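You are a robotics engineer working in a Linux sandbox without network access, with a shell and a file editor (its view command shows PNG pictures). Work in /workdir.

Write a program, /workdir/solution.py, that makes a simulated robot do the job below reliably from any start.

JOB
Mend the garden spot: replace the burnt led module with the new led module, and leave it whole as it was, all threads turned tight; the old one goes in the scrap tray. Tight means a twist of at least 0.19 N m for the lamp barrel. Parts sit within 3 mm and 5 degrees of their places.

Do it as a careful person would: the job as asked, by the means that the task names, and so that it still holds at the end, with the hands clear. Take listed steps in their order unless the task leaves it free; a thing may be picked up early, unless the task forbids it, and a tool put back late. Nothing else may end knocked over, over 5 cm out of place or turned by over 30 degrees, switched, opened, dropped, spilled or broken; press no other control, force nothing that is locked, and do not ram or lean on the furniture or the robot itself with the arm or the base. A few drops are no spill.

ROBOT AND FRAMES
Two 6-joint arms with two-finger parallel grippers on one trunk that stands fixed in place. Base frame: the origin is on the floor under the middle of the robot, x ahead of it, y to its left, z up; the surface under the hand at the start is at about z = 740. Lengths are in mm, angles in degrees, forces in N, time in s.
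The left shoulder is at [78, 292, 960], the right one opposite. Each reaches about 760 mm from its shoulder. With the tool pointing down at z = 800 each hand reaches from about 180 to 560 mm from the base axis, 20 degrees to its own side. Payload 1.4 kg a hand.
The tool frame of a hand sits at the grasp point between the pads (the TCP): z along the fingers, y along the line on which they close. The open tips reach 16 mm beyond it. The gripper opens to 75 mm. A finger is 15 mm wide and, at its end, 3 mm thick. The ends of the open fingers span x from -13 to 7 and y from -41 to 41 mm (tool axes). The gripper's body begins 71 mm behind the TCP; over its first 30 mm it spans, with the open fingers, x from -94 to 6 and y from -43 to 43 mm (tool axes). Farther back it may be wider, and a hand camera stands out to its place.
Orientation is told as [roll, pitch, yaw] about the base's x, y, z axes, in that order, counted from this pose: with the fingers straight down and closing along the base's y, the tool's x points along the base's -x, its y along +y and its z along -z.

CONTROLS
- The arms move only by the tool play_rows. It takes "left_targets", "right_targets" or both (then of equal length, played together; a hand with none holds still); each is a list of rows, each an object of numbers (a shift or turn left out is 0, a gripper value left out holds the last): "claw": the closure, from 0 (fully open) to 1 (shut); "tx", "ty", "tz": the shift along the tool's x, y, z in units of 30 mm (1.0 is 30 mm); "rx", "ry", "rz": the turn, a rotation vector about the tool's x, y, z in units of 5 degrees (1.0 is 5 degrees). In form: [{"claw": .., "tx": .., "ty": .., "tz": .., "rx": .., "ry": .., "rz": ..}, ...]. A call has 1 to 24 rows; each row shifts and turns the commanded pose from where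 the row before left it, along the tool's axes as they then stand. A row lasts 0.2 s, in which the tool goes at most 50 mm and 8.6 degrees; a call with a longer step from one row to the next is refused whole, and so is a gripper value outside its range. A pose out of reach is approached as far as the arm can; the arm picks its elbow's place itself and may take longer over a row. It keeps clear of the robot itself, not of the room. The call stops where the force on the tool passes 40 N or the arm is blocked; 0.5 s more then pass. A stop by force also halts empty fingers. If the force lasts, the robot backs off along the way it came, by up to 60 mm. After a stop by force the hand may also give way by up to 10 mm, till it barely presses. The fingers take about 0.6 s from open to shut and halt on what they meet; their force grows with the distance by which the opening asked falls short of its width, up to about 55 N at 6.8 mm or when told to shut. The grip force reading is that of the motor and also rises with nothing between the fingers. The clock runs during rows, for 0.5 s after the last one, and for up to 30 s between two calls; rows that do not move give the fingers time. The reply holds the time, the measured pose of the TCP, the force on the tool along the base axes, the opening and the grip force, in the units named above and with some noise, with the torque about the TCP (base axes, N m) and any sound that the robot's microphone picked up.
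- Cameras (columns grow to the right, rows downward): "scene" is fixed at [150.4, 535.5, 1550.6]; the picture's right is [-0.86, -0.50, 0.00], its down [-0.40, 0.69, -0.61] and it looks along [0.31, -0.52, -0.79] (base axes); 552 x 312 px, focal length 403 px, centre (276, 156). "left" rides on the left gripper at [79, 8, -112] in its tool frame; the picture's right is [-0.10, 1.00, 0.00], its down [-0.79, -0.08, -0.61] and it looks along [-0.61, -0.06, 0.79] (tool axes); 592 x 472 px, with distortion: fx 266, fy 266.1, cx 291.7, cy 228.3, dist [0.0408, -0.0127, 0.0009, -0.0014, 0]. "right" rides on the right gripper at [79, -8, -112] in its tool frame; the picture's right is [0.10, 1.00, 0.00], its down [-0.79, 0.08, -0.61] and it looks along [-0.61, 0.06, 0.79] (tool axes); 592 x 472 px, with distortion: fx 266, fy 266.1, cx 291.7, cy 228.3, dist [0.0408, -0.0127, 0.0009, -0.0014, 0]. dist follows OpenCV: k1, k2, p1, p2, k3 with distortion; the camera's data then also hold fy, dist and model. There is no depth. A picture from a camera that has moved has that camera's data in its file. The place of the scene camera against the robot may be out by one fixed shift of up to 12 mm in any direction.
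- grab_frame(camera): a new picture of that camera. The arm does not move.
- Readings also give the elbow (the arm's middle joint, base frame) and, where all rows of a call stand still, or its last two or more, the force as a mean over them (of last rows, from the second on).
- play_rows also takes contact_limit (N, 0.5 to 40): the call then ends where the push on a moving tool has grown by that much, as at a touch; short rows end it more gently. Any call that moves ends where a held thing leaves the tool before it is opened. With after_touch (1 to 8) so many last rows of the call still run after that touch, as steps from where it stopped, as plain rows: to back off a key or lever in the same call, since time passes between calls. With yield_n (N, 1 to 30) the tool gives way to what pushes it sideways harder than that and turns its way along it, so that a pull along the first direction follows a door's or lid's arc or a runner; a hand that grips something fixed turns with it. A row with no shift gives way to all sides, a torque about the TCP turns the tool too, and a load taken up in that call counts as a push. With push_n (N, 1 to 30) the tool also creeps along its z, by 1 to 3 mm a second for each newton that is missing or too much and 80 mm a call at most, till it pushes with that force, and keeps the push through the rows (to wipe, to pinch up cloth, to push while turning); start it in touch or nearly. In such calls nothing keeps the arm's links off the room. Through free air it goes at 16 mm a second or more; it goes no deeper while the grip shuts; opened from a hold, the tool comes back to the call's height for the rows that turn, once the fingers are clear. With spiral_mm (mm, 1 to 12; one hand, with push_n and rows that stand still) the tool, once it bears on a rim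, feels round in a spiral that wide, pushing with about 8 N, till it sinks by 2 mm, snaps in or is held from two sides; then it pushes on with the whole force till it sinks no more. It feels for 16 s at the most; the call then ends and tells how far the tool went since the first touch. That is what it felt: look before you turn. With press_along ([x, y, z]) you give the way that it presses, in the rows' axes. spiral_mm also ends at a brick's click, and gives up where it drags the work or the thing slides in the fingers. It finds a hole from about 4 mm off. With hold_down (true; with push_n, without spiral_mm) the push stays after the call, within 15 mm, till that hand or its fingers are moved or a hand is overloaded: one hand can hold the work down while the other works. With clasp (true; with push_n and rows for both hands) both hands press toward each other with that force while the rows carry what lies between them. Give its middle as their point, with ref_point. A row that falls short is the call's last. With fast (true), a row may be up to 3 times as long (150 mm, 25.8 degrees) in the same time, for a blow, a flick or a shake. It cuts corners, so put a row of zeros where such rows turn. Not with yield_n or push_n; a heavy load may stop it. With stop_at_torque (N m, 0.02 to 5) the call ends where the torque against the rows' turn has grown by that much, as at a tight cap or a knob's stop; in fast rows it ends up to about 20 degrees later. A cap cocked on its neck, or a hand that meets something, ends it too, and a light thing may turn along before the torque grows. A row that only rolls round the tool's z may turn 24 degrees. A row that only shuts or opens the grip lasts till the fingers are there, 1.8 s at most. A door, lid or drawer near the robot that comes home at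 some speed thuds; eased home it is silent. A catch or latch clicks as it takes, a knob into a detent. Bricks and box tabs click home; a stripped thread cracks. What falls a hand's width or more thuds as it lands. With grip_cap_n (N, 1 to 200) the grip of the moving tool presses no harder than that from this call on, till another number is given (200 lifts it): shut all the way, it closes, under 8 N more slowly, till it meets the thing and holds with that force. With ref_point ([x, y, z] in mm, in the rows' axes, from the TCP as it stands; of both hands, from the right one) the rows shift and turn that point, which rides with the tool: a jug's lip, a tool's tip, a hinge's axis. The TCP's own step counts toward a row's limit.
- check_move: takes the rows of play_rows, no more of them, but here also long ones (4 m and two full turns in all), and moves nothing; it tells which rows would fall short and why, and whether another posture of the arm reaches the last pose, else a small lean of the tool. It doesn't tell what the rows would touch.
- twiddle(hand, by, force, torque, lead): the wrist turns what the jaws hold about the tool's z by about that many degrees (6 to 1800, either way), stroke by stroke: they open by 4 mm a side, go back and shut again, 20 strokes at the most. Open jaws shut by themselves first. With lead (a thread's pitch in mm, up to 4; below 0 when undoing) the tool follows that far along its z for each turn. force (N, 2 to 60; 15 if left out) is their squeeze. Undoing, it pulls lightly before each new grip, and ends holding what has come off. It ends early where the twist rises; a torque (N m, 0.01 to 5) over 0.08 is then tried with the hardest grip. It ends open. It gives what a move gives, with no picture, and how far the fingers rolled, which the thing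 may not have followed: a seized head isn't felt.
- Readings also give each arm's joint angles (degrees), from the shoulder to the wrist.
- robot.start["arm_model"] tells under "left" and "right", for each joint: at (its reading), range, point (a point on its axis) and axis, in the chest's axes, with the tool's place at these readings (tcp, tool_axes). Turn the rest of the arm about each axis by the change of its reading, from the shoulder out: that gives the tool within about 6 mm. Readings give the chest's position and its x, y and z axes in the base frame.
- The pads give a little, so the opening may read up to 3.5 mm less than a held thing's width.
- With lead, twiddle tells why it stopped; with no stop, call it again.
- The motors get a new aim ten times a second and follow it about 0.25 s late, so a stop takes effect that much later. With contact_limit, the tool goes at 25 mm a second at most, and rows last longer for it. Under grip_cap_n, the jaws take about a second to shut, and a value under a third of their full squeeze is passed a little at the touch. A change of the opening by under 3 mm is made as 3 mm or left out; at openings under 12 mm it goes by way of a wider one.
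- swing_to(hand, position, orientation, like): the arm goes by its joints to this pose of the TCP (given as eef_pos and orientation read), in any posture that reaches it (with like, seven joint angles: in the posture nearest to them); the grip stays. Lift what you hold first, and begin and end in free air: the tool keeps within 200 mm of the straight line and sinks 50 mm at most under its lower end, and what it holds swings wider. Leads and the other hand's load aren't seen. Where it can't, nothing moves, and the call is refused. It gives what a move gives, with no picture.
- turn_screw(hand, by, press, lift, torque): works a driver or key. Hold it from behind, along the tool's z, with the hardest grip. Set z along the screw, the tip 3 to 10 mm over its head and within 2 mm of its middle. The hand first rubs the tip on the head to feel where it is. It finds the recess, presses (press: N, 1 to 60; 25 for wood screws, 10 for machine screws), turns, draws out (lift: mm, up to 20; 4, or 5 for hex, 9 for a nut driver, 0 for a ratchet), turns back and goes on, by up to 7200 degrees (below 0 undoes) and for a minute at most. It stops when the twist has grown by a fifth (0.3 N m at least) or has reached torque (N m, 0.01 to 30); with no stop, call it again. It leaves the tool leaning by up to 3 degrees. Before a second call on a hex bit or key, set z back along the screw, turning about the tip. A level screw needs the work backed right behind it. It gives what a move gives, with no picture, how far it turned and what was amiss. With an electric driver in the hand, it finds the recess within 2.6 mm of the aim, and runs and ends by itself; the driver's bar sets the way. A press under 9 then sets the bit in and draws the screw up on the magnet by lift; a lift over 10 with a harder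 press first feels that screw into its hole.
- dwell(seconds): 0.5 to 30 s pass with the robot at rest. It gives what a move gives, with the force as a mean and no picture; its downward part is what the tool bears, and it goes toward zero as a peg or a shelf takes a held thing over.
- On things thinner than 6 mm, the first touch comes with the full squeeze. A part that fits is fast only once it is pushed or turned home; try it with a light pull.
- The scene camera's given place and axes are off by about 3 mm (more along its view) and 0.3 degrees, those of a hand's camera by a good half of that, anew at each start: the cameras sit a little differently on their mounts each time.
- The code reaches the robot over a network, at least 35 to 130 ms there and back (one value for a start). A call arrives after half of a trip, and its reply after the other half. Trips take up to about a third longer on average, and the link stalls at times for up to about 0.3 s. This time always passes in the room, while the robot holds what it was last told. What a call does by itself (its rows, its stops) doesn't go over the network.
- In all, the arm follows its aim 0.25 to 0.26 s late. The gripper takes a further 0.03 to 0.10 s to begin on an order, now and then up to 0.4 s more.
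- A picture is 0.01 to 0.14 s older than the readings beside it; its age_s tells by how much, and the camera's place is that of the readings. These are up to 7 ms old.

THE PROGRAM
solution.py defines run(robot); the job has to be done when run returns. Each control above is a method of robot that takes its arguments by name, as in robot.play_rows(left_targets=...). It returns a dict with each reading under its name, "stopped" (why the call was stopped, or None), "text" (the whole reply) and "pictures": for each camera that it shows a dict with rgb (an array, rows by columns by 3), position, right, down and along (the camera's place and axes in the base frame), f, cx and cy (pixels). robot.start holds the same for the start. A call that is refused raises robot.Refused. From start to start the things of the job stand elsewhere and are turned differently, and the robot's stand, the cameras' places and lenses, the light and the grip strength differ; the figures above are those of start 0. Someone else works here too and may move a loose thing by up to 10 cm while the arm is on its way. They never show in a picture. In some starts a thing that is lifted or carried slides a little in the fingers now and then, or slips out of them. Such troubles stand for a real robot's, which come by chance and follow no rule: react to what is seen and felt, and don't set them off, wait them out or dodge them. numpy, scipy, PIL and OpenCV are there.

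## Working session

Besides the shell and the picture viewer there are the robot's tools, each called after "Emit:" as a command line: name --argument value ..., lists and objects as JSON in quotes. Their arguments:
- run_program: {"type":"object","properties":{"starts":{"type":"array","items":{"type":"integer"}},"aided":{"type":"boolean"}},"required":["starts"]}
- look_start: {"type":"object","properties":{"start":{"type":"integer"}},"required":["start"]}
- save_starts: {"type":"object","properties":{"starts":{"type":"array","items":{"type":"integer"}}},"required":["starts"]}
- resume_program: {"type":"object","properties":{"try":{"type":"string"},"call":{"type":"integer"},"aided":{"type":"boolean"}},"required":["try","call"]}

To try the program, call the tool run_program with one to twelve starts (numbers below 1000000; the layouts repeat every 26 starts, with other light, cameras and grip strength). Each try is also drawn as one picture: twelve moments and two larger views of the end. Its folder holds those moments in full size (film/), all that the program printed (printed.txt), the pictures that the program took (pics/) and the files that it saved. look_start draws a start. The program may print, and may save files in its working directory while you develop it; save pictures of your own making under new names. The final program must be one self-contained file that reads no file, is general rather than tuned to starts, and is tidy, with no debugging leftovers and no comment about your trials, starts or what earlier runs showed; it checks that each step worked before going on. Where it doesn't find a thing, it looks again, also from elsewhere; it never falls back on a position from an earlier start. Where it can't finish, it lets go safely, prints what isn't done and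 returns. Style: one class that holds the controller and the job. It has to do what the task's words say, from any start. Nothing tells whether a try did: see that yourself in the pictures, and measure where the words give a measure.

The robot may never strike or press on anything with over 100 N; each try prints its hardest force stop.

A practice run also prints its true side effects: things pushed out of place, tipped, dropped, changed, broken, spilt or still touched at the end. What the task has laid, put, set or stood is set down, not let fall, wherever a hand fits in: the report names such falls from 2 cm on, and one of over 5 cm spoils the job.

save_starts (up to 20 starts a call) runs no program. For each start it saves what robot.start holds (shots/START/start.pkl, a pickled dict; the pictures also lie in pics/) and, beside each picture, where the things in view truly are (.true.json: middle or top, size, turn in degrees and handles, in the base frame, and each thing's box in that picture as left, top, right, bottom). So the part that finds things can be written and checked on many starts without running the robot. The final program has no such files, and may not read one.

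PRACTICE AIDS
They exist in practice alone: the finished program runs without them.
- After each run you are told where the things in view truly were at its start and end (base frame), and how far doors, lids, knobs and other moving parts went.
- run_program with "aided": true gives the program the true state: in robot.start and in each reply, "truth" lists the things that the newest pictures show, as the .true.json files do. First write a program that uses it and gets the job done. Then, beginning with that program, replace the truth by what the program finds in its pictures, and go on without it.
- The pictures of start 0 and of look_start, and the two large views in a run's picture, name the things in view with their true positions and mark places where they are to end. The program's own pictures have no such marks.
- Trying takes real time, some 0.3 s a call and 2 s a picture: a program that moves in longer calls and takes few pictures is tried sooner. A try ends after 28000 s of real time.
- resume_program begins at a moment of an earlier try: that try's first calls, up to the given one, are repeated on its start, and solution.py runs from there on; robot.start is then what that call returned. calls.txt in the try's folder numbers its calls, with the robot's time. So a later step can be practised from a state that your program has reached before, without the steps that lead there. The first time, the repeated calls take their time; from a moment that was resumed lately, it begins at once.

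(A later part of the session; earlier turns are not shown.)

Emit:
run_program --starts '[3]' --aided true

```text
start 3: the program ran to its end; ended at 16 s after 22 calls; force stops 0; side effects: none; picture: runs/005_start3/film.png
truly, at the start (base frame, mm): led module middle [443.0, 356.0, 751.0], turned -121.0 degrees; honeycomb louvre middle [410.0, 93.0, 852.0], turned -90.0 degrees; lamp barrel middle [410.0, 93.0, 827.0], turned -90.0 degrees; scrap tray top [380.0, -137.0, 744.0], turned -79.0 degrees; scrap tray middle [380.0, -137.0, 754.0], turned -79.0 degrees; spares tray middle [443.0, 356.0, 747.0], turned -121.0 degrees; leaflet middle [655.0, 68.0, 873.0], turned -93.0 degrees
truly, at the end (base frame, mm): led module middle [443.0, 356.0, 751.0], turned -121.0 degrees; honeycomb louvre middle [410.0, 93.0, 852.0], turned -90.0 degrees; lamp barrel middle [410.0, 93.0, 827.0], turned -90.0 degrees; scrap tray top [380.0, -137.0, 744.0], turned -79.0 degrees; scrap tray middle [380.0, -137.0, 754.0], turned -79.0 degrees; spares tray middle [443.0, 356.0, 747.0], turned -121.0 degrees; leaflet middle [655.0, 68.0, 873.0], turned -93.0 degrees
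, 101.7, 22.7] None []
taken dict_keys(['stopped', 'text', 'taken', 'truth', 'pictures'])
7.9 [341.5, 92.0, 897.0] [-0.1, -2.6, -1.4] [1.5, -0.4, -0.4] [0.04, -0.06, 0.03] [33.3, 25.2, 0.0, 92.3, 60.3, 91.3, 31.9] None []
taken dict_keys(['stopped', 'text', 'taken', 'truth', 'pictures'])
9.2 [413.8, 91.4, 899.9] [-0.3, -1.2, 0.9] [-2.2, 1.9, 0.0] [0.02, -0.02, 0.06] [27.7, 40.7, 0.0, 67.4, 70.7, 90.3, 28.6] None []
taken dict_keys(['stopped', 'text', 'taken', 'truth', 'pictures'])
refused [410, 93, 930] [0, 20, 0] it found no way there; nothing moved
10.7 [277.3, 96.0, 929.9] [0.8, 0.9, -1.1] [1.7, -0.8, 0.0] [0.01, -0.02, -0.05] [38.1, 15.1, 0.0, 99.0, 67.1, 90.1, 37.0] None []
11.8 [287.7, 100.2, 800.1] [1.4, -16.8, -1.6] [-0.3, 0.4, 0.6] [0.03, 0.02, -0.04] [42.6, 17.1, 0.0, 128.4, 22.6, 102.0, 40.0] None []
taken dict_keys(['stopped', 'text', 'taken', 'truth', 'pictures'])
clock: 13.2
left_eef_pos: [281.8, 87.8, 854.9]
left_orientation: [-1.2, -20.6, -0.5]
left_contact_force: [1.2, -0.1, -1.1]
left_torque: [0.0, 0.0, -0.01]
left_finger_gap: 74.9
left_grasp_force: 0.0
left_joint angles: [45.5, 7.1, 0.0, 126.3, 30.8, 103.5, 42.9]
left_elbow: [97.1, 262.2, 1222.0]
right_eef_pos: [298.6, -300.1, 950.2]
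right_orientation: [-0.4, 0.2, -0.7]
right_contact_force: [1.1, -0.5, -0.3]
right_torque: [-0.03, -0.02, -0.04]
right_finger_gap: 74.9
right_grasp_force: 0.1
right_joint angles: [0.1, 3.0, 0.0, 108.4, 68.8, 90.4, 0.7]
right_elbow: [94.0, -299.9, 1224.1]
left joints allow a turn about the tool's z of: [170.0, -70.0]
chest position: [0.0, -0.0, 960.1]
chest axes: [[1.0, 0.0, 0.0], [0.0, 1.0, 0.0], [0.0, 0.0, 1.0]]
dict_keys(['stopped', 'text', 'clock', 'left_eef_pos', 'left_orientation', 'left_contact_force', 'left_torque', 'left_finger_gap', 'left_grasp_force', 'left_joint angles', 'left_elbow', 'right_eef_pos', 'right_orientation', 'right_contact_force', 'right_torque', 'right_finger_gap', 'right_grasp_force', 'right_joint angles', 'right_elbow', "left joints allow a turn about the tool's z of", 'chest position', 'chest axes', 'truth', 'pictures']) dict_keys([])
14.2 [277.8, 91.9, 854.8] [-0.3, -19.8, -0.6] [0.8, 0.3, -0.7] [0.0, 0.03, 0.02] [45.6, 7.0, 0.0, 126.3, 32.3, 103.6, 43.2] None []
15.3 [277.9, 91.8, 854.8] [-0.3, -19.8, -0.6] [0.2, -0.6, -1.0] [-0.02, 0.0, -0.02] [45.6, 7.0, 0.0, 126.3, 32.3, 103.6, 43.2] None []
16.3 [277.9, 91.8, 854.9] [-0.3, -19.8, -0.6] [0.8, -0.8, -0.7] [-0.03, 0.01, -0.05] [45.6, 7.0, 0.0, 126.3, 32.3, 103.6, 43.2] None []
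```

```bash
cd /workdir; cat > mont.py <<'EOF'
import sys
from PIL import Image, ImageDraw
def mont(files,out,cols=3,scale=1,rot=False,crop=None):
    ims=[]
    for f in files:
        im=Image.open(f).convert('RGB')
        if crop: im=im.crop(crop)
        if rot: im=im.rotate(180)
        im=im.resize((int(im.width*scale),int(im.height*scale)),Image.LANCZOS)
        ImageDraw.Draw(im).text((3,3),'/'.join(f.split('/')[-3::2]),fill=(255,255,0))
        ims.append(im)
    w=max(i.width for i in ims);h=max(i.height for i in ims)
    rows=(len(ims)+cols-1)//cols
    W=Image.new('RGB',(w*min(cols,len(ims)),h*rows))
    for i,im in enumerate(ims): W.paste(im,((i%cols)*w,(i//cols)*h))
    W.save(out)
if __name__=='__main__':
    import argparse
    a=argparse.ArgumentParser(); a.add_argument('files',nargs='+'); a.add_argument('-o',default='pics/m.png'); a.add_argument('-c',type=int,default=3); a.add_argument('-s',type=float,default=1); a.add_argument('-r',action='store_true'); a.add_argument('--crop',type=int,nargs=4)
    a=a.parse_args(); mont(a.files,a.o,a.c,a.s,a.r,a.crop)
EOF
ls runs/005_start3/pics/*.png; python3 mont.py -r $(ls runs/005_start3/pics/*left.png | tail -n +2); grep -n "^[0-9]" runs/005_start3/printed.txt
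```

```text
runs/005_start3/pics/000_left.png
runs/005_start3/pics/000_right.png
runs/005_start3/pics/000_scene.png
runs/005_start3/pics/003_left.png
runs/005_start3/pics/005_left.png
runs/005_start3/pics/008_left.png
runs/005_start3/pics/010_left.png
runs/005_start3/pics/012_left.png
runs/005_start3/pics/014_left.png
runs/005_start3/pics/019_left.png
runs/005_start3/pics/020_scene.png
22:2.4 [412.2, 94.4, 979.8] [0.0, -18.1, -1.2] [-1.1, -0.3, -0.8] [0.04, 0.03, -0.02] [30.9, 24.1, 0.0, 74.7, 65.3, 98.9, 28.6] None []
24:4.1 [501.6, 37.8, 959.2] [-0.4, -20.2, -0.5] [0.4, 0.5, 0.4] [-0.04, -0.02, -0.04] [31.5, 61.0, 0.0, 16.1, 85.2, 99.9, 29.4] None []
26:5.6 [496.4, 162.5, 960.6] [0.7, -19.4, 1.0] [-1.2, 0.0, -0.6] [0.02, 0.03, 0.01] [18.3, 34.9, 0.0, 62.9, 63.9, 96.9, 18.2] None []
28:6.8 [490.6, 102.2, 895.8] [0.7, -27.0, -1.6] [2.7, -1.4, 0.7] [0.03, 0.04, -0.02] [26.7, 32.9, 0.0, 82.4, 40.2, 101.7, 22.7] None []
30:7.9 [341.5, 92.0, 897.0] [-0.1, -2.6, -1.4] [1.5, -0.4, -0.4] [0.04, -0.06, 0.03] [33.3, 25.2, 0.0, 92.3, 60.3, 91.3, 31.9] None []
32:9.2 [413.8, 91.4, 899.9] [-0.3, -1.2, 0.9] [-2.2, 1.9, 0.0] [0.02, -0.02, 0.06] [27.7, 40.7, 0.0, 67.4, 70.7, 90.3, 28.6] None []
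35:10.7 [277.3, 96.0, 929.9] [0.8, 0.9, -1.1] [1.7, -0.8, 0.0] [0.01, -0.02, -0.05] [38.1, 15.1, 0.0, 99.0, 67.1, 90.1, 37.0] None []
36:11.8 [287.7, 100.2, 800.1] [1.4, -16.8, -1.6] [-0.3, 0.4, 0.6] [0.03, 0.02, -0.04] [42.6, 17.1, 0.0, 128.4, 22.6, 102.0, 40.0] None []
59:14.2 [277.8, 91.9, 854.8] [-0.3, -19.8, -0.6] [0.8, 0.3, -0.7] [0.0, 0.03, 0.02] [45.6, 7.0, 0.0, 126.3, 32.3, 103.6, 43.2] None []
60:15.3 [277.9, 91.8, 854.8] [-0.3, -19.8, -0.6] [0.2, -0.6, -1.0] [-0.02, 0.0, -0.02] [45.6, 7.0, 0.0, 126.3, 32.3, 103.6, 43.2] None []
61:16.3 [277.9, 91.8, 854.9] [-0.3, -19.8, -0.6] [0.8, -0.8, -0.7] [-0.03, 0.01, -0.05] [45.6, 7.0, 0.0, 126.3, 32.3, 103.6, 43.2] None []
```

View /workdir/pics/m.png

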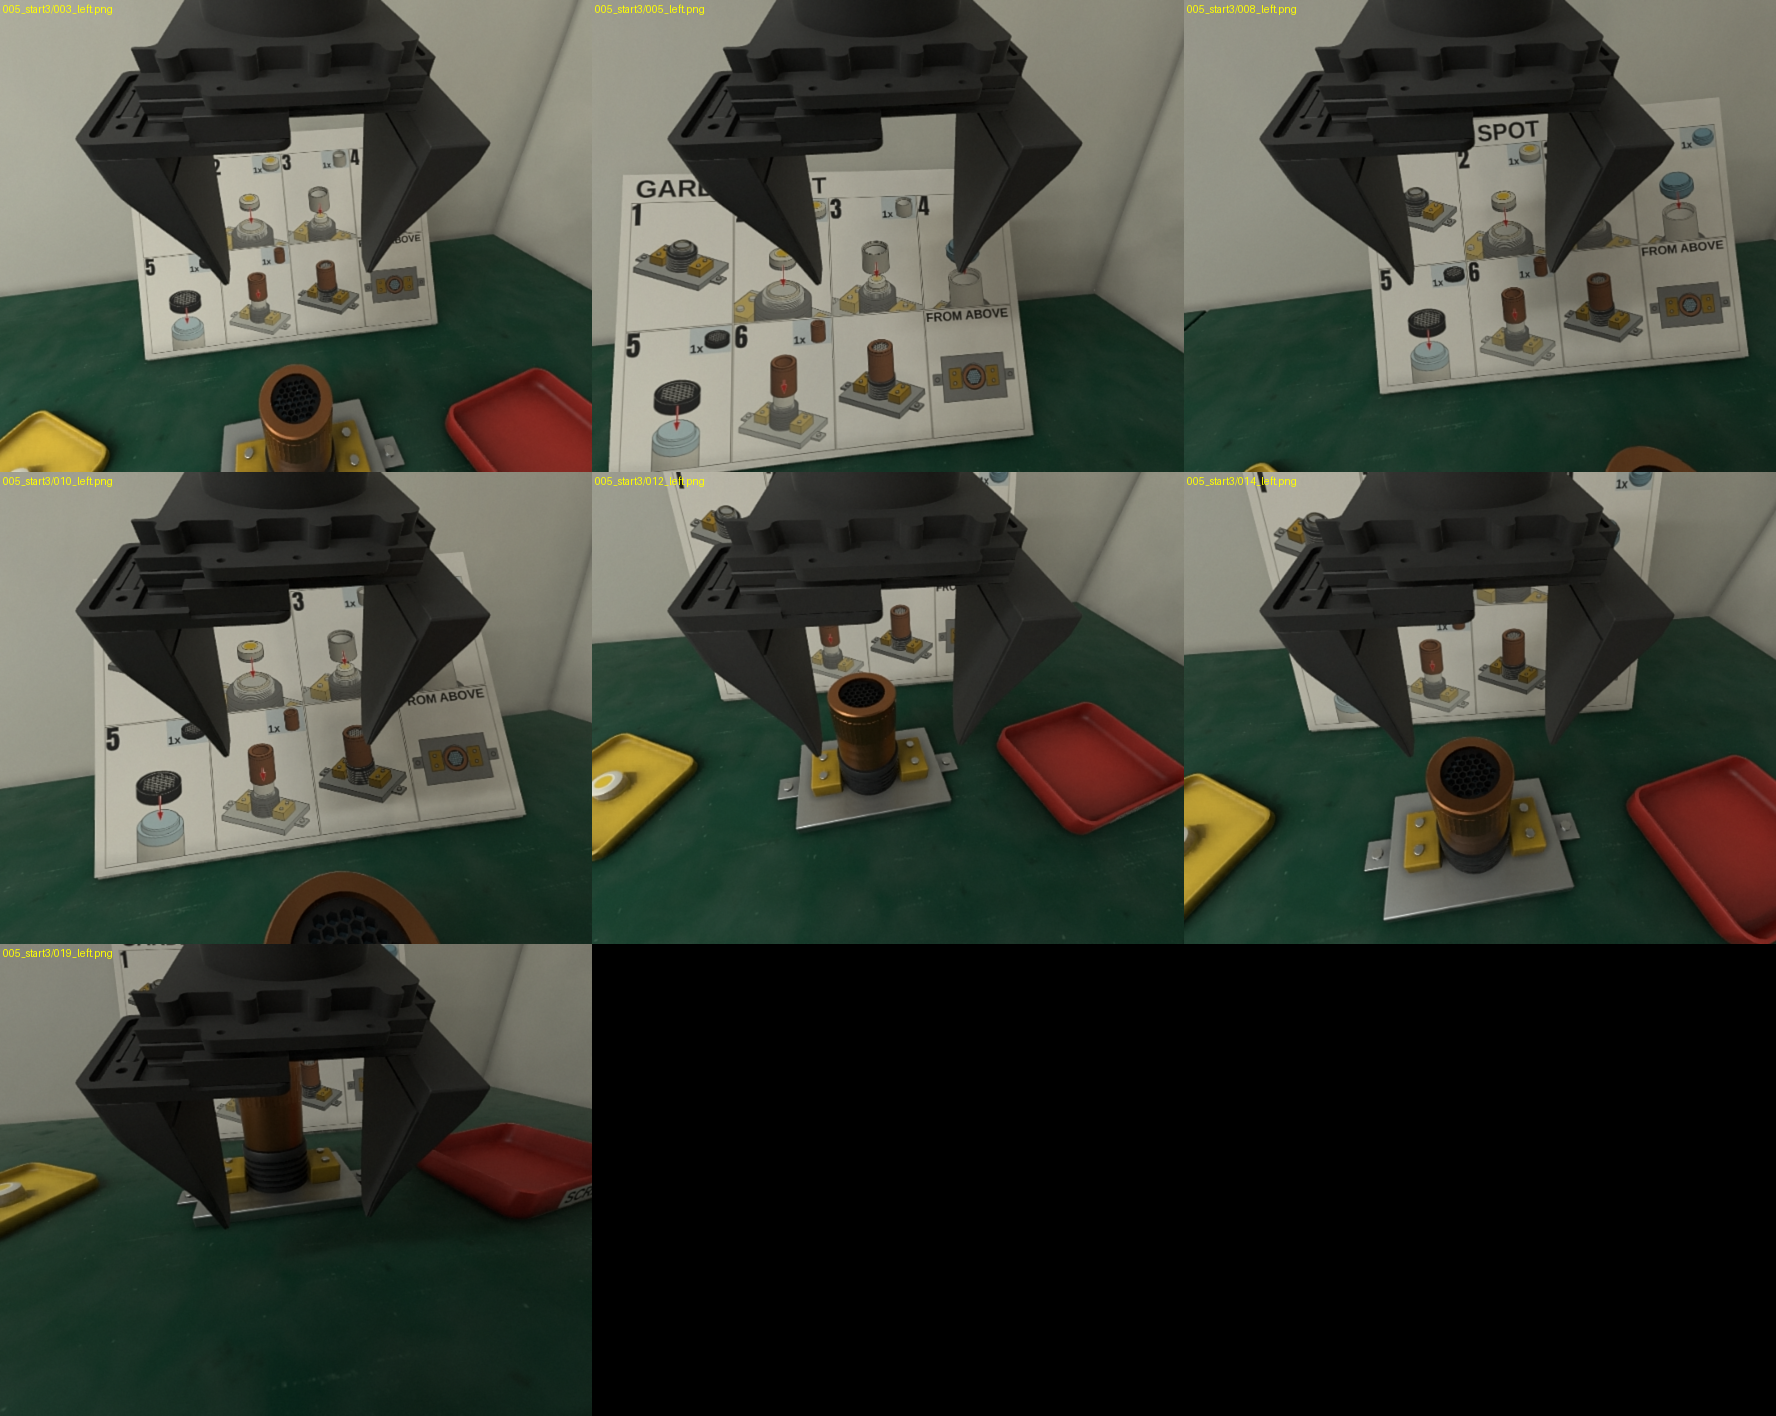

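```bash
cd /workdir; python3 -c "
from PIL import Image
a=Image.open('runs/005_start3/pics/005_left.png').rotate(180).crop((20,180,450,472)).resize((430*4,292*4),Image.BICUBIC); a.save('pics/a.png')
b=Image.open('runs/005_start3/pics/010_left.png').rotate(180).crop((90,130,530,410)).resize((440*4,280*4),Image.BICUBIC); b.save('pics/b.png')
"
```

```text
(no output)
```

View /workdir/pics/a.png

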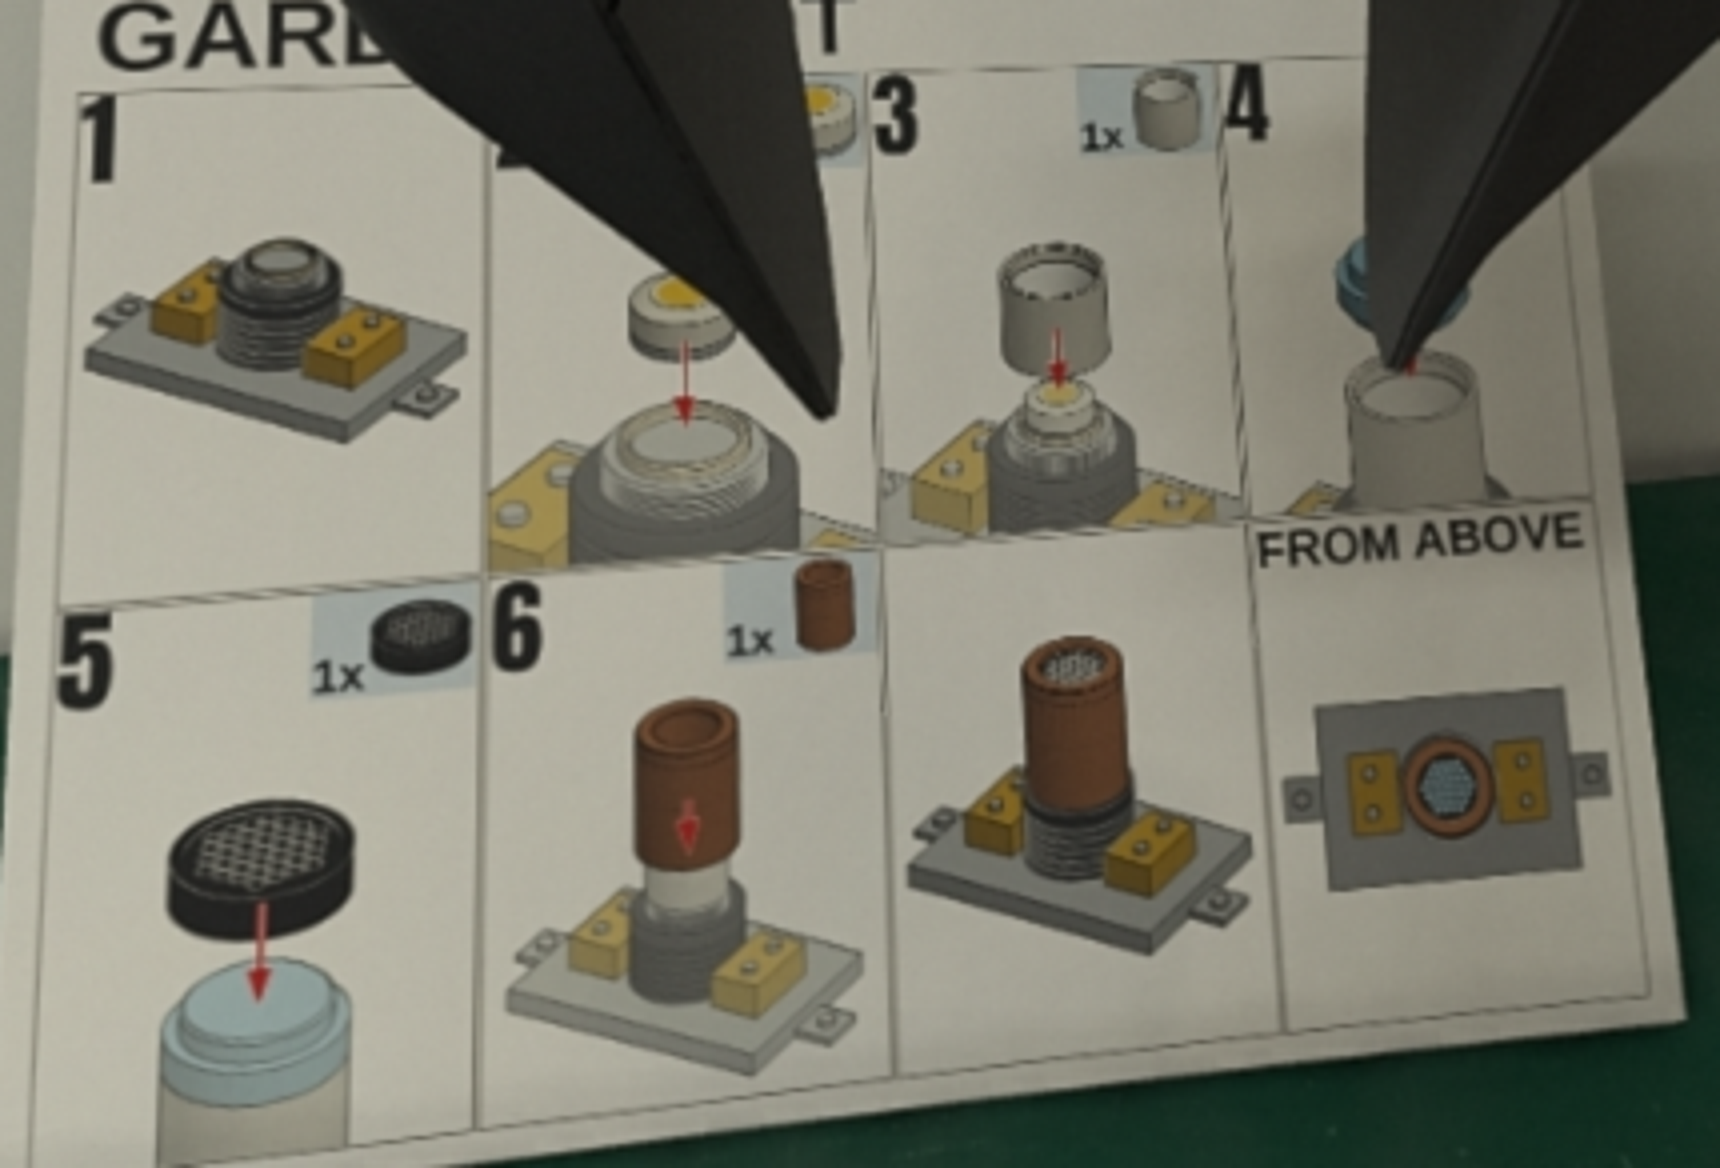

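View /workdir/runs/005_start3/film.png

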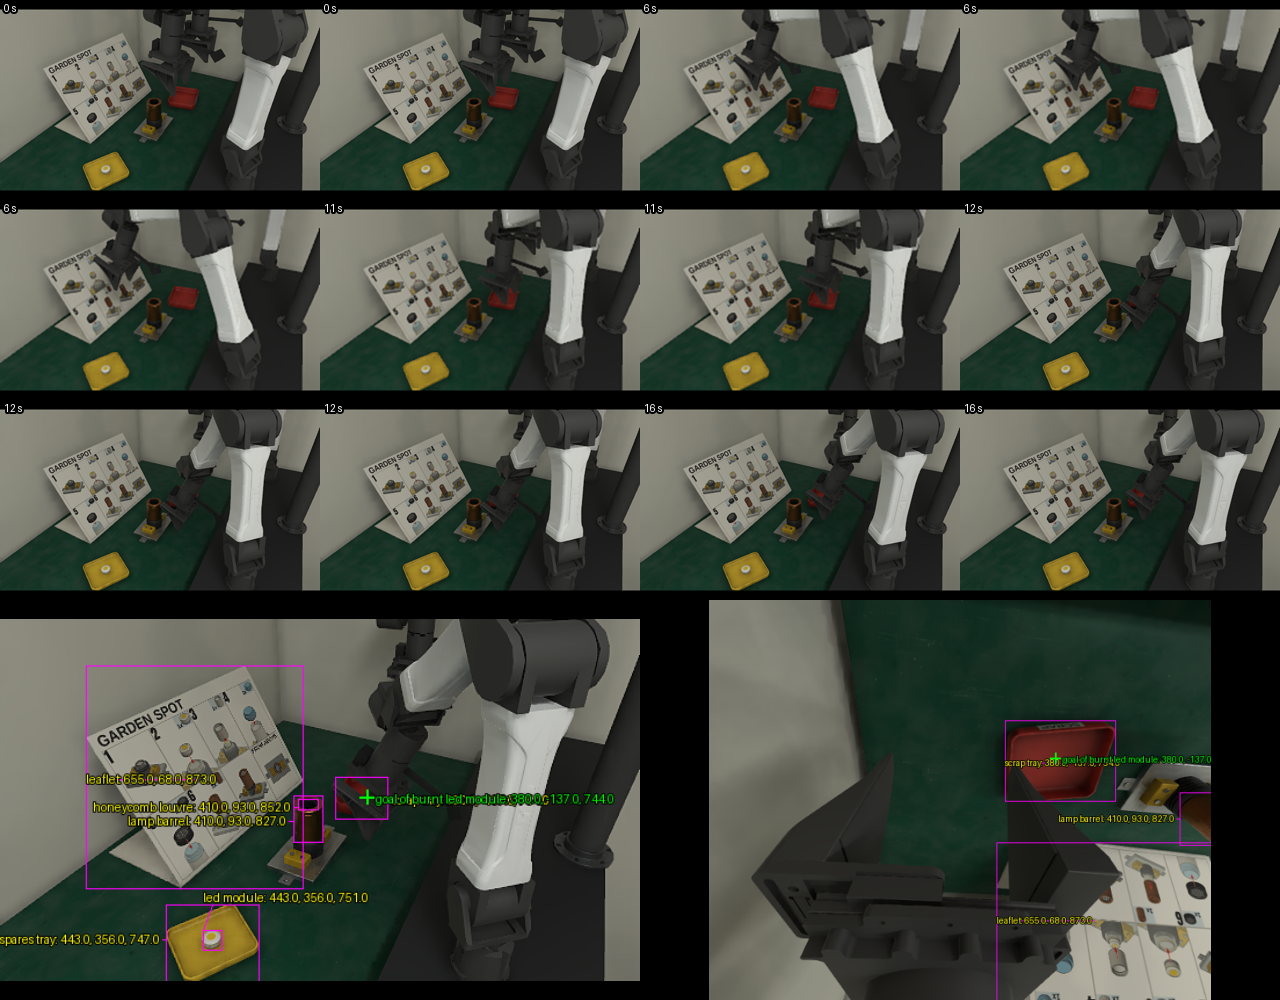

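View /workdir/pics/scenes1.png

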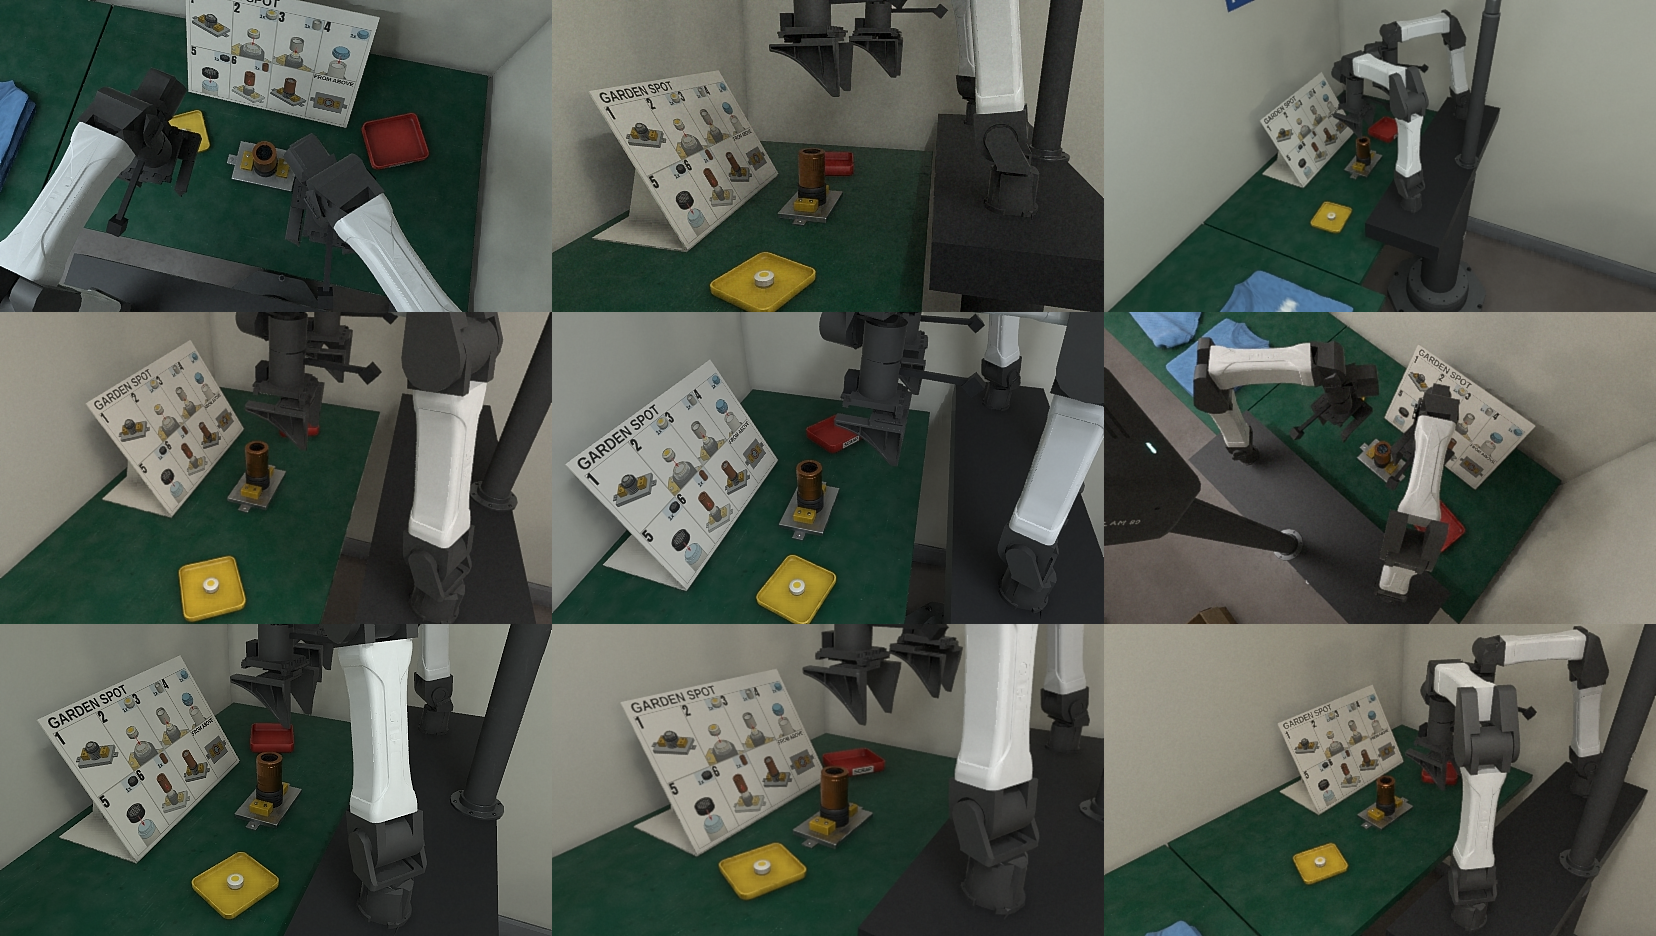

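View /workdir/pics/scenes2.png

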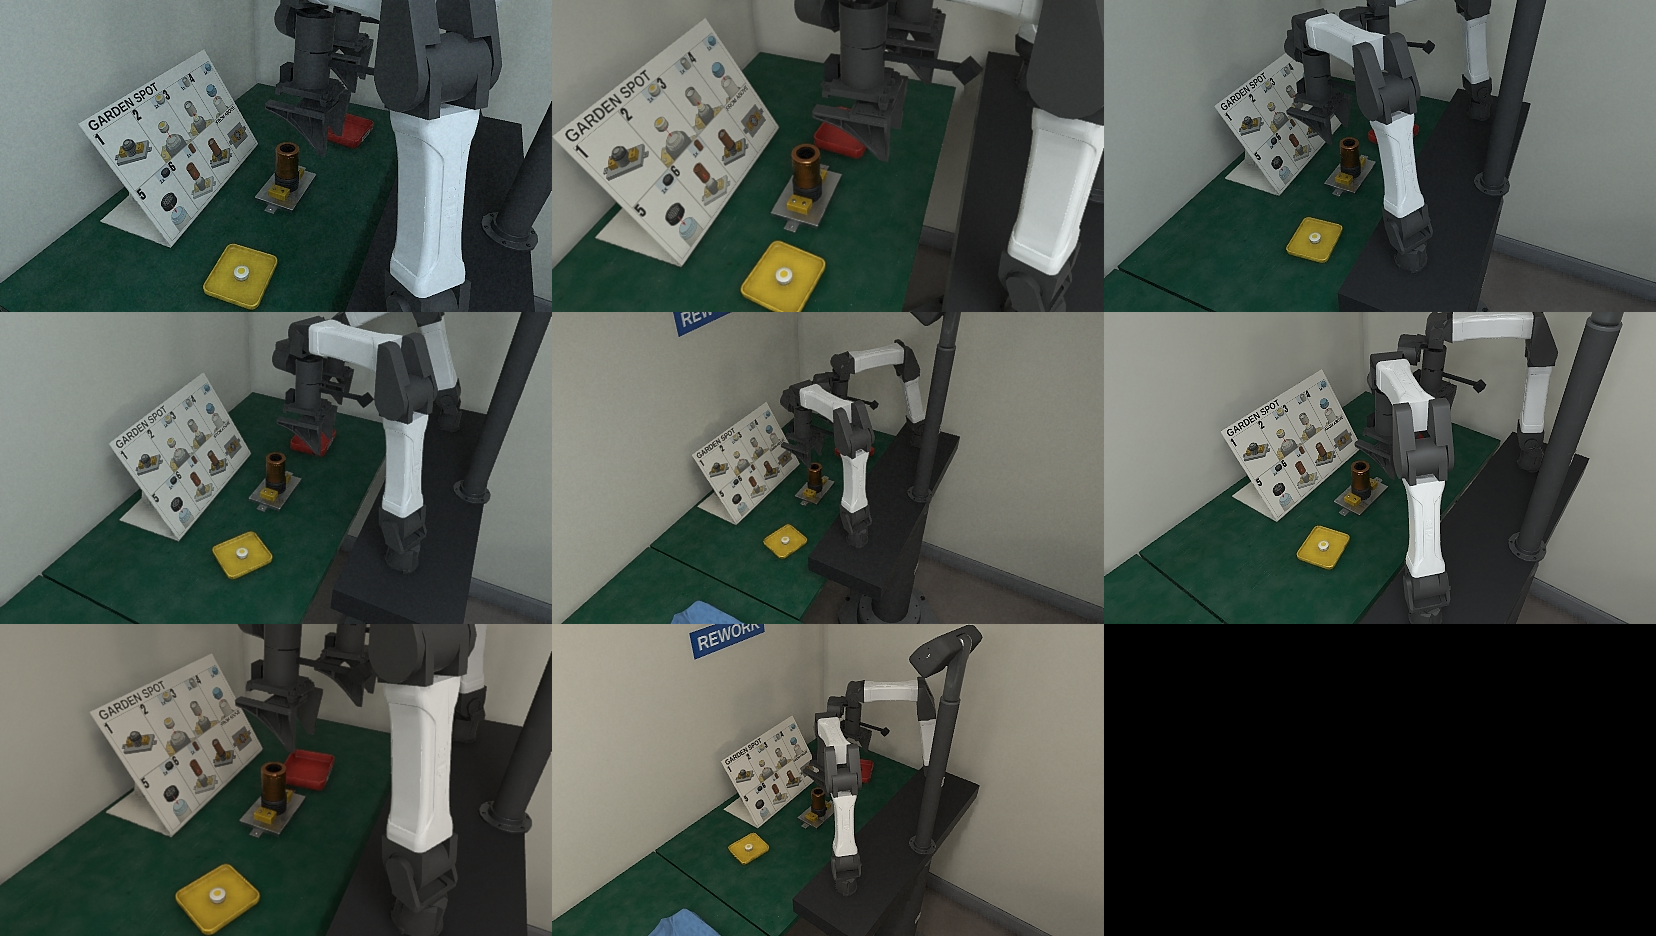

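```bash
mkdir -p /workdir/dev; cd /workdir; cat > dev/lib0.py <<'EOF'
import numpy as np, pickle, time
from scipy.spatial.transform import Rotation as Rot
DOWN = np.diag([-1.,1,-1])
def rv(v): return Rot.from_rotvec(v).as_matrix()
def logm(R): return Rot.from_matrix(R).as_rotvec()
def pose(p, R):
    T=np.eye(4); T[:3,:3]=R; T[:3,3]=p; return T
def rpy(o): return Rot.from_euler('xyz',o,degrees=True).as_matrix()@DOWN
def torpy(R): return Rot.from_matrix(R@DOWN).as_euler('xyz',degrees=True)
inv=np.linalg.inv
class Arm:
    def __init__(s,start,h):
        m=start['arm_model'][h]; k=[0,1,3,4,5,6]
        s.q0=np.radians(np.array(m['at'])[k]); s.pt=np.array(m['point'])[k]+[0,0,960]; s.ax=np.array(m['axis'],float)[k]
        s.ax/=np.linalg.norm(s.ax,axis=1)[:,None]
        s.rng=np.radians(np.array(m['range'])[k])
        s.T0=pose(np.array(m['tcp'])+[0,0,960], Rot.from_matrix(np.array(m['tool_axes']).T).as_matrix())
    def fk(s,q,jac=False):
        T=np.eye(4); A=[];P=[]
        for a,p,d in zip(s.ax,s.pt,q-s.q0):
            A.append(T[:3,:3]@a); P.append(T[:3,:3]@p+T[:3,3])
            R=rv(a*d); T=T@pose(p-R@p,R)
        T=T@s.T0
        if jac:
            A=np.array(A);P=np.array(P)
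            return T,np.vstack([np.cross(A,T[:3,3]-P).T,A.T])
        return T
    def ik(s,G,q):
        q=q.copy()
        for i in range(50):
            T,J=s.fk(q,True); e=np.r_[G[:3,3]-T[:3,3],logm(G[:3,:3]@T[:3,:3].T)]
            d=np.linalg.solve(J,e); d*=min(1,0.3/max(1e-9,abs(d).max())); q+=d
            if abs(d).max()<1e-7: break
        return q
class Log:
    def __init__(s,robot):
        s.r=robot; s.start=robot.start; s.Refused=robot.Refused; s.f=open('log.pkl','wb'); pickle.dump(('start',{},robot.start),s.f); s.n=0
    def __getattr__(s,name):
        def call(**kw):
            r=getattr(s.r,name)(**kw); s.n+=1
            pickle.dump((name,kw,r),s.f); s.f.flush(); return r
        return call
    def note(s,**kw):
        pickle.dump(('note',kw,{}),s.f); s.f.flush()
def load(path):
    out=[]
    with open(path,'rb') as f:
        while True:
            try: out.append(pickle.load(f))
            except EOFError: return out
def readpose(r,h): return pose(r[h+'_eef_pos'],rpy(r[h+'_orientation']))
def readq(r,h): return np.radians(np.array(r[h+'_joint angles'])[[0,1,3,4,5,6]])
def row(A,B,claw=None):
    D=inv(A)@B; t=D[:3,3]/30; w=np.degrees(logm(D[:3,:3]))/5
    d=dict(tx=t[0],ty=t[1],tz=t[2],rx=w[0],ry=w[1],rz=w[2]); d={k:float(v) for k,v in d.items()}
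    if claw is not None: d['claw']=float(claw)
    return d
np.set_printoptions(precision=2,suppress=True,linewidth=200)
EOF
cat > dev/e1.py <<'EOF'
def run(robot):
    robot=Log(robot); h='left'; arm=Arm(robot.start,h)
    robot.swing_to(hand='right', position=[300,-300,950], orientation=[0,0,0])
    C=pose([400,150,930],rpy([0,-20,-25]))
    r=robot.swing_to(hand=h, position=list(C[:3,3]), orientation=[0,-20,-25])
    r=robot.dwell(seconds=1)
    qc=arm.ik(C,readq(r,h)); q0=qc.copy()
    def go(q,still=0):
        nonlocal C,qc
        G=arm.fk(q); r=robot.play_rows(left_targets=[row(C,G)]+[{}]*still); C=G; qc=q
        qm=arm.ik(readpose(r,h),q)
        robot.note(qc=q,qm=qm)
        print(r['clock'],np.degrees(q-q0),np.degrees(qm-q0),np.degrees(readq(r,h)-qm),r[h+'_contact_force'])
        return r
    go(q0)
    for d in [.2,.4,.6,.8,1,1.2,1.4,1.6,1.8,2,2,2,1.8,1.6,1.4,1.2,1,.8,.6,.4,.2,0,-.2,-.4,-.6,-.8,-1,-1,0,0,1,1,3,3,3,0,0,0]:
        go(q0+np.radians(d),1)
    r=robot.dwell(seconds=10); go(q0)
EOF
cat dev/lib0.py dev/e1.py > solution.py
```

```text
(no output)
```

Emit:
run_program --starts '[3]'

```text
start 3: the program crashed; ended at 42 s after 40 calls; force stops 0; side effects: none; picture: runs/006_start3/film.png
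truly, at the start (base frame, mm): led module middle [443.0, 356.0, 751.0], turned -121.0 degrees; honeycomb louvre middle [410.0, 93.0, 852.0], turned -90.0 degrees; lamp barrel middle [410.0, 93.0, 827.0], turned -90.0 degrees; scrap tray top [380.0, -137.0, 744.0], turned -79.0 degrees; scrap tray middle [380.0, -137.0, 754.0], turned -79.0 degrees; spares tray middle [443.0, 356.0, 747.0], turned -121.0 degrees; leaflet middle [655.0, 68.0, 873.0], turned -93.0 degrees
truly, at the end (base frame, mm): led module middle [443.0, 356.0, 751.0], turned -121.0 degrees; honeycomb louvre middle [410.0, 93.0, 852.0], turned -90.0 degrees; lamp barrel middle [410.0, 93.0, 827.0], turned -90.0 degrees; scrap tray top [380.0, -137.0, 744.0], turned -79.0 degrees; scrap tray middle [380.0, -137.0, 754.0], turned -79.0 degrees; spares tray middle [443.0, 356.0, 747.0], turned -121.0 degrees; leaflet middle [655.0, 68.0, 873.0], turned -93.0 degrees
6  0.34  0.63] [-0.04  0.03 -0.03  0.01 -0.02  0.04] [0.6, -0.8, -0.7]
29.1 [-0.2 -0.2 -0.2 -0.2 -0.2 -0.2] [-0.17 -0.05 -0.21  0.36  0.15  0.12] [ 0.01 -0.09  0.08 -0.09 -0.02  0.05] [0.9, -0.7, 0.8]
30.1 [-0.4 -0.4 -0.4 -0.4 -0.4 -0.4] [-0.26 -0.09 -0.3   0.3   0.08  0.22] [ 0.   -0.04 -0.03 -0.03 -0.06 -0.05] [0.2, -0.3, -1.5]
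31.1 [-0.6 -0.6 -0.6 -0.6 -0.6 -0.6] [-0.58 -0.41 -0.43 -0.26 -0.12  0.02] [ 0.02  0.08 -0.01  0.03  0.04  0.05] [1.5, -1.6, -0.5]
32.2 [-0.8 -0.8 -0.8 -0.8 -0.8 -0.8] [-0.81 -0.34 -0.9  -0.15 -0.38 -0.37] [ 0.05  0.    0.07 -0.08 -0.    0.04] [0.5, -0.9, -0.2]
33.2 [-1. -1. -1. -1. -1. -1.] [-0.96 -0.53 -1.41 -0.26 -0.48 -0.32] [ 0.   -0.01  0.07  0.02  0.   -0.01] [-1.3, -0.6, 0.3]
34.3 [-1. -1. -1. -1. -1. -1.] [-0.96 -0.53 -1.43 -0.23 -0.48 -0.32] [ 0.   -0.    0.09  0.   -0.1  -0.01] [0.5, -0.3, 0.0]
35.3 [0. 0. 0. 0. 0. 0.] [ 0.11 -0.3   0.13 -0.42 -0.25 -0.36] [-0.07  0.07 -0.06  0.09 -0.03  0.03] [0.0, 0.2, 0.7]
36.5 [0. 0. 0. 0. 0. 0.] [ 0.12 -0.23  0.05 -0.31 -0.24 -0.35] [-0.08 -0.    0.02 -0.02 -0.04  0.02] [-0.3, 0.1, 0.5]
37.5 [1. 1. 1. 1. 1. 1.] [0.92 0.68 1.24 0.17 0.37 0.38] [ 0.02  0.09 -0.07  0.1  -0.05 -0.01] [0.1, 0.5, 1.0]
38.5 [1. 1. 1. 1. 1. 1.] [0.93 0.75 1.16 0.28 0.41 0.49] [ 0.01  0.01  0.01 -0.01  0.01 -0.02] [-0.1, -0.2, -0.4]
39.6 [3. 3. 3. 3. 3. 3.] [2.83 2.33 3.5  2.2  2.33 2.14] [ 0.01  0.04 -0.03  0.07 -0.01  0.03] [0.4, 0.0, 1.1]
40.7 [3. 3. 3. 3. 3. 3.] [2.92 2.39 3.65 2.19 2.59 2.42] [ 0.02 -0.03  0.01  0.07  0.03  0.05] [0.3, -0.4, 0.7]
41.7 [3. 3. 3. 3. 3. 3.] [2.91 2.37 3.71 2.16 2.58 2.41] [ 0.03 -0.   -0.04  0.1   0.04  0.06] [0.4, 0.1, 0.3]
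Traceback (most recent call last):
  File "solution.py", line 75, in run
    go(q0+np.radians(d),1)
    ~~^^^^^^^^^^^^^^^^^^^^
  File "solution.py", line 68, in go
    G=arm.fk(q); r=robot.play_rows(left_targets=[row(C,G)]+[{}]*still); C=G; qc=q
                   ~~~~~~~~~~~~~~~^^^^^^^^^^^^^^^^^^^^^^^^^^^^^^^^^^^^
  File "solution.py", line 40, in call
    r=getattr(s.r,name)(**kw); s.n+=1
Refused: row 1 steps farther than a row can; nothing moved
```

```bash
cd /workdir; d=$(ls -d runs/* | tail -1); ls $d; cat $d/printed.txt
```

```text
calls.txt
film
film.png
log.pkl
pics
printed.txt
solution.py
4.9 [0. 0. 0. 0. 0. 0.] [-0.1  -0.24  0.09  0.35  0.24  0.66] [ 0.04  0.01 -0.02  0.01 -0.02  0.02] [-0.2, -0.3, 1.2]
5.9 [0.2 0.2 0.2 0.2 0.2 0.2] [0.2  0.02 0.18 0.4  0.35 0.66] [-0.06 -0.05 -0.01 -0.03 -0.03  0.01] [1.4, -0.6, 0.8]
7.2 [0.4 0.4 0.4 0.4 0.4 0.4] [0.35 0.15 0.27 0.38 0.33 0.61] [-0.01  0.02  0.   -0.01 -0.01  0.06] [-0.1, 0.1, 0.7]
8.3 [0.6 0.6 0.6 0.6 0.6 0.6] [0.56 0.57 0.36 0.46 0.47 0.71] [-0.02 -0.    0.    0.01 -0.05 -0.04] [0.2, 0.2, 1.2]
9.3 [0.8 0.8 0.8 0.8 0.8 0.8] [0.64 0.89 0.53 0.58 0.47 0.69] [-0.   -0.02  0.04 -0.01 -0.05 -0.02] [-1.1, 1.2, -0.5]
10.4 [1. 1. 1. 1. 1. 1.] [0.77 0.88 0.74 0.57 0.45 0.62] [-0.03  0.08 -0.07 -0.   -0.03  0.05] [-0.3, 0.4, 0.6]
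11.4 [1.2 1.2 1.2 1.2 1.2 1.2] [1.02 1.29 0.78 0.92 0.77 0.67] [ 0.02  0.08 -0.02  0.05  0.05  0.01] [-0.1, -0.8, 0.8]
12.4 [1.4 1.4 1.4 1.4 1.4 1.4] [1.18 1.41 1.06 1.02 0.79 0.73] [ 0.06 -0.04  0.01 -0.06  0.03 -0.05] [-0.2, -0.3, 0.1]
13.5 [1.6 1.6 1.6 1.6 1.6 1.6] [1.44 1.76 1.11 1.41 1.09 0.68] [ 0.   -0.1   0.06 -0.05  0.03 -0.01] [-0.5, 0.2, 1.4]
14.5 [1.8 1.8 1.8 1.8 1.8 1.8] [1.48 1.65 1.73 1.42 1.21 1.11] [-0.04  0.02 -0.06 -0.05  0.01  0.06] [-1.2, 0.7, 0.3]
15.6 [2. 2. 2. 2. 2. 2.] [1.73 1.86 2.07 1.47 1.45 1.25] [ 0.01  0.01 -0.   -0.    0.07  0.02] [-0.9, 1.1, -1.5]
16.6 [2. 2. 2. 2. 2. 2.] [1.73 1.94 1.95 1.6  1.45 1.25] [ 0.01 -0.08  0.12 -0.13  0.07  0.02] [-2.1, 0.5, 0.2]
17.6 [2. 2. 2. 2. 2. 2.] [1.74 1.88 2.02 1.5  1.45 1.26] [ 0.   -0.01  0.05 -0.03  0.07  0.01] [-0.9, 1.0, -0.4]
18.7 [1.8 1.8 1.8 1.8 1.8 1.8] [1.66 1.88 1.91 1.51 1.45 1.28] [-0.02 -0.01  0.06 -0.04 -0.03 -0.01] [-1.4, 0.0, -0.5]
19.7 [1.6 1.6 1.6 1.6 1.6 1.6] [1.6  1.78 1.82 1.5  1.46 1.32] [-0.06 -0.01  0.05 -0.03 -0.04 -0.04] [-0.2, -0.6, -0.4]
20.8 [1.4 1.4 1.4 1.4 1.4 1.4] [1.5  1.58 1.19 1.42 1.47 1.32] [-0.06 -0.02 -0.02  0.04 -0.05 -0.05] [1.5, 0.0, 0.4]
21.8 [1.2 1.2 1.2 1.2 1.2 1.2] [0.98 1.55 0.96 1.39 1.34 1.21] [-0.04  0.12 -0.09  0.08 -0.02  0.06] [-0.5, 0.9, 0.2]
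22.8 [1. 1. 1. 1. 1. 1.] [0.95 1.13 1.05 1.32 1.25 1.27] [-0.01  0.04 -0.08  0.05  0.07  0.  ] [2.0, -1.1, 1.1]
23.9 [0.8 0.8 0.8 0.8 0.8 0.8] [0.79 1.14 0.71 1.34 1.24 1.21] [ 0.05  0.02  0.06  0.03 -0.02 -0.04] [0.2, -0.1, -0.5]
24.9 [0.6 0.6 0.6 0.6 0.6 0.6] [0.47 0.67 0.68 1.24 0.93 1.19] [-0.03 -0.01 -0.01  0.03 -0.01 -0.02] [0.9, -0.9, -0.6]
25.9 [0.4 0.4 0.4 0.4 0.4 0.4] [0.35 0.6  0.36 1.03 0.67 0.7 ] [-0.01  0.07  0.01  0.04  0.05 -0.03] [2.0, -1.5, -0.4]
27.0 [0.2 0.2 0.2 0.2 0.2 0.2] [0.24 0.49 0.16 0.94 0.67 0.69] [-0.    0.08  0.01  0.03  0.05 -0.02] [0.1, -0.7, -0.6]
28.0 [0. 0. 0. 0. 0. 0.] [-0.02  0.34  0.1   0.66  0.34  0.63] [-0.04  0.03 -0.03  0.01 -0.02  0.04] [0.6, -0.8, -0.7]
29.1 [-0.2 -0.2 -0.2 -0.2 -0.2 -0.2] [-0.17 -0.05 -0.21  0.36  0.15  0.12] [ 0.01 -0.09  0.08 -0.09 -0.02  0.05] [0.9, -0.7, 0.8]
30.1 [-0.4 -0.4 -0.4 -0.4 -0.4 -0.4] [-0.26 -0.09 -0.3   0.3   0.08  0.22] [ 0.   -0.04 -0.03 -0.03 -0.06 -0.05] [0.2, -0.3, -1.5]
31.1 [-0.6 -0.6 -0.6 -0.6 -0.6 -0.6] [-0.58 -0.41 -0.43 -0.26 -0.12  0.02] [ 0.02  0.08 -0.01  0.03  0.04  0.05] [1.5, -1.6, -0.5]
32.2 [-0.8 -0.8 -0.8 -0.8 -0.8 -0.8] [-0.81 -0.34 -0.9  -0.15 -0.38 -0.37] [ 0.05  0.    0.07 -0.08 -0.    0.04] [0.5, -0.9, -0.2]
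33.2 [-1. -1. -1. -1. -1. -1.] [-0.96 -0.53 -1.41 -0.26 -0.48 -0.32] [ 0.   -0.01  0.07  0.02  0.   -0.01] [-1.3, -0.6, 0.3]
34.3 [-1. -1. -1. -1. -1. -1.] [-0.96 -0.53 -1.43 -0.23 -0.48 -0.32] [ 0.   -0.    0.09  0.   -0.1  -0.01] [0.5, -0.3, 0.0]
35.3 [0. 0. 0. 0. 0. 0.] [ 0.11 -0.3   0.13 -0.42 -0.25 -0.36] [-0.07  0.07 -0.06  0.09 -0.03  0.03] [0.0, 0.2, 0.7]
36.5 [0. 0. 0. 0. 0. 0.] [ 0.12 -0.23  0.05 -0.31 -0.24 -0.35] [-0.08 -0.    0.02 -0.02 -0.04  0.02] [-0.3, 0.1, 0.5]
37.5 [1. 1. 1. 1. 1. 1.] [0.92 0.68 1.24 0.17 0.37 0.38] [ 0.02  0.09 -0.07  0.1  -0.05 -0.01] [0.1, 0.5, 1.0]
38.5 [1. 1. 1. 1. 1. 1.] [0.93 0.75 1.16 0.28 0.41 0.49] [ 0.01  0.01  0.01 -0.01  0.01 -0.02] [-0.1, -0.2, -0.4]
39.6 [3. 3. 3. 3. 3. 3.] [2.83 2.33 3.5  2.2  2.33 2.14] [ 0.01  0.04 -0.03  0.07 -0.01  0.03] [0.4, 0.0, 1.1]
40.7 [3. 3. 3. 3. 3. 3.] [2.92 2.39 3.65 2.19 2.59 2.42] [ 0.02 -0.03  0.01  0.07  0.03  0.05] [0.3, -0.4, 0.7]
41.7 [3. 3. 3. 3. 3. 3.] [2.91 2.37 3.71 2.16 2.58 2.41] [ 0.03 -0.   -0.04  0.1   0.04  0.06] [0.4, 0.1, 0.3]
Traceback (most recent call last):
  File "solution.py", line 75, in run
    go(q0+np.radians(d),1)
    ~~^^^^^^^^^^^^^^^^^^^^
  File "solution.py", line 68, in go
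    G=arm.fk(q); r=robot.play_rows(left_targets=[row(C,G)]+[{}]*still); C=G; qc=q
                   ~~~~~~~~~~~~~~~^^^^^^^^^^^^^^^^^^^^^^^^^^^^^^^^^^^^
  File "solution.py", line 40, in call
    r=getattr(s.r,name)(**kw); s.n+=1
Refused: row 1 steps farther than a row can; nothing moved
```

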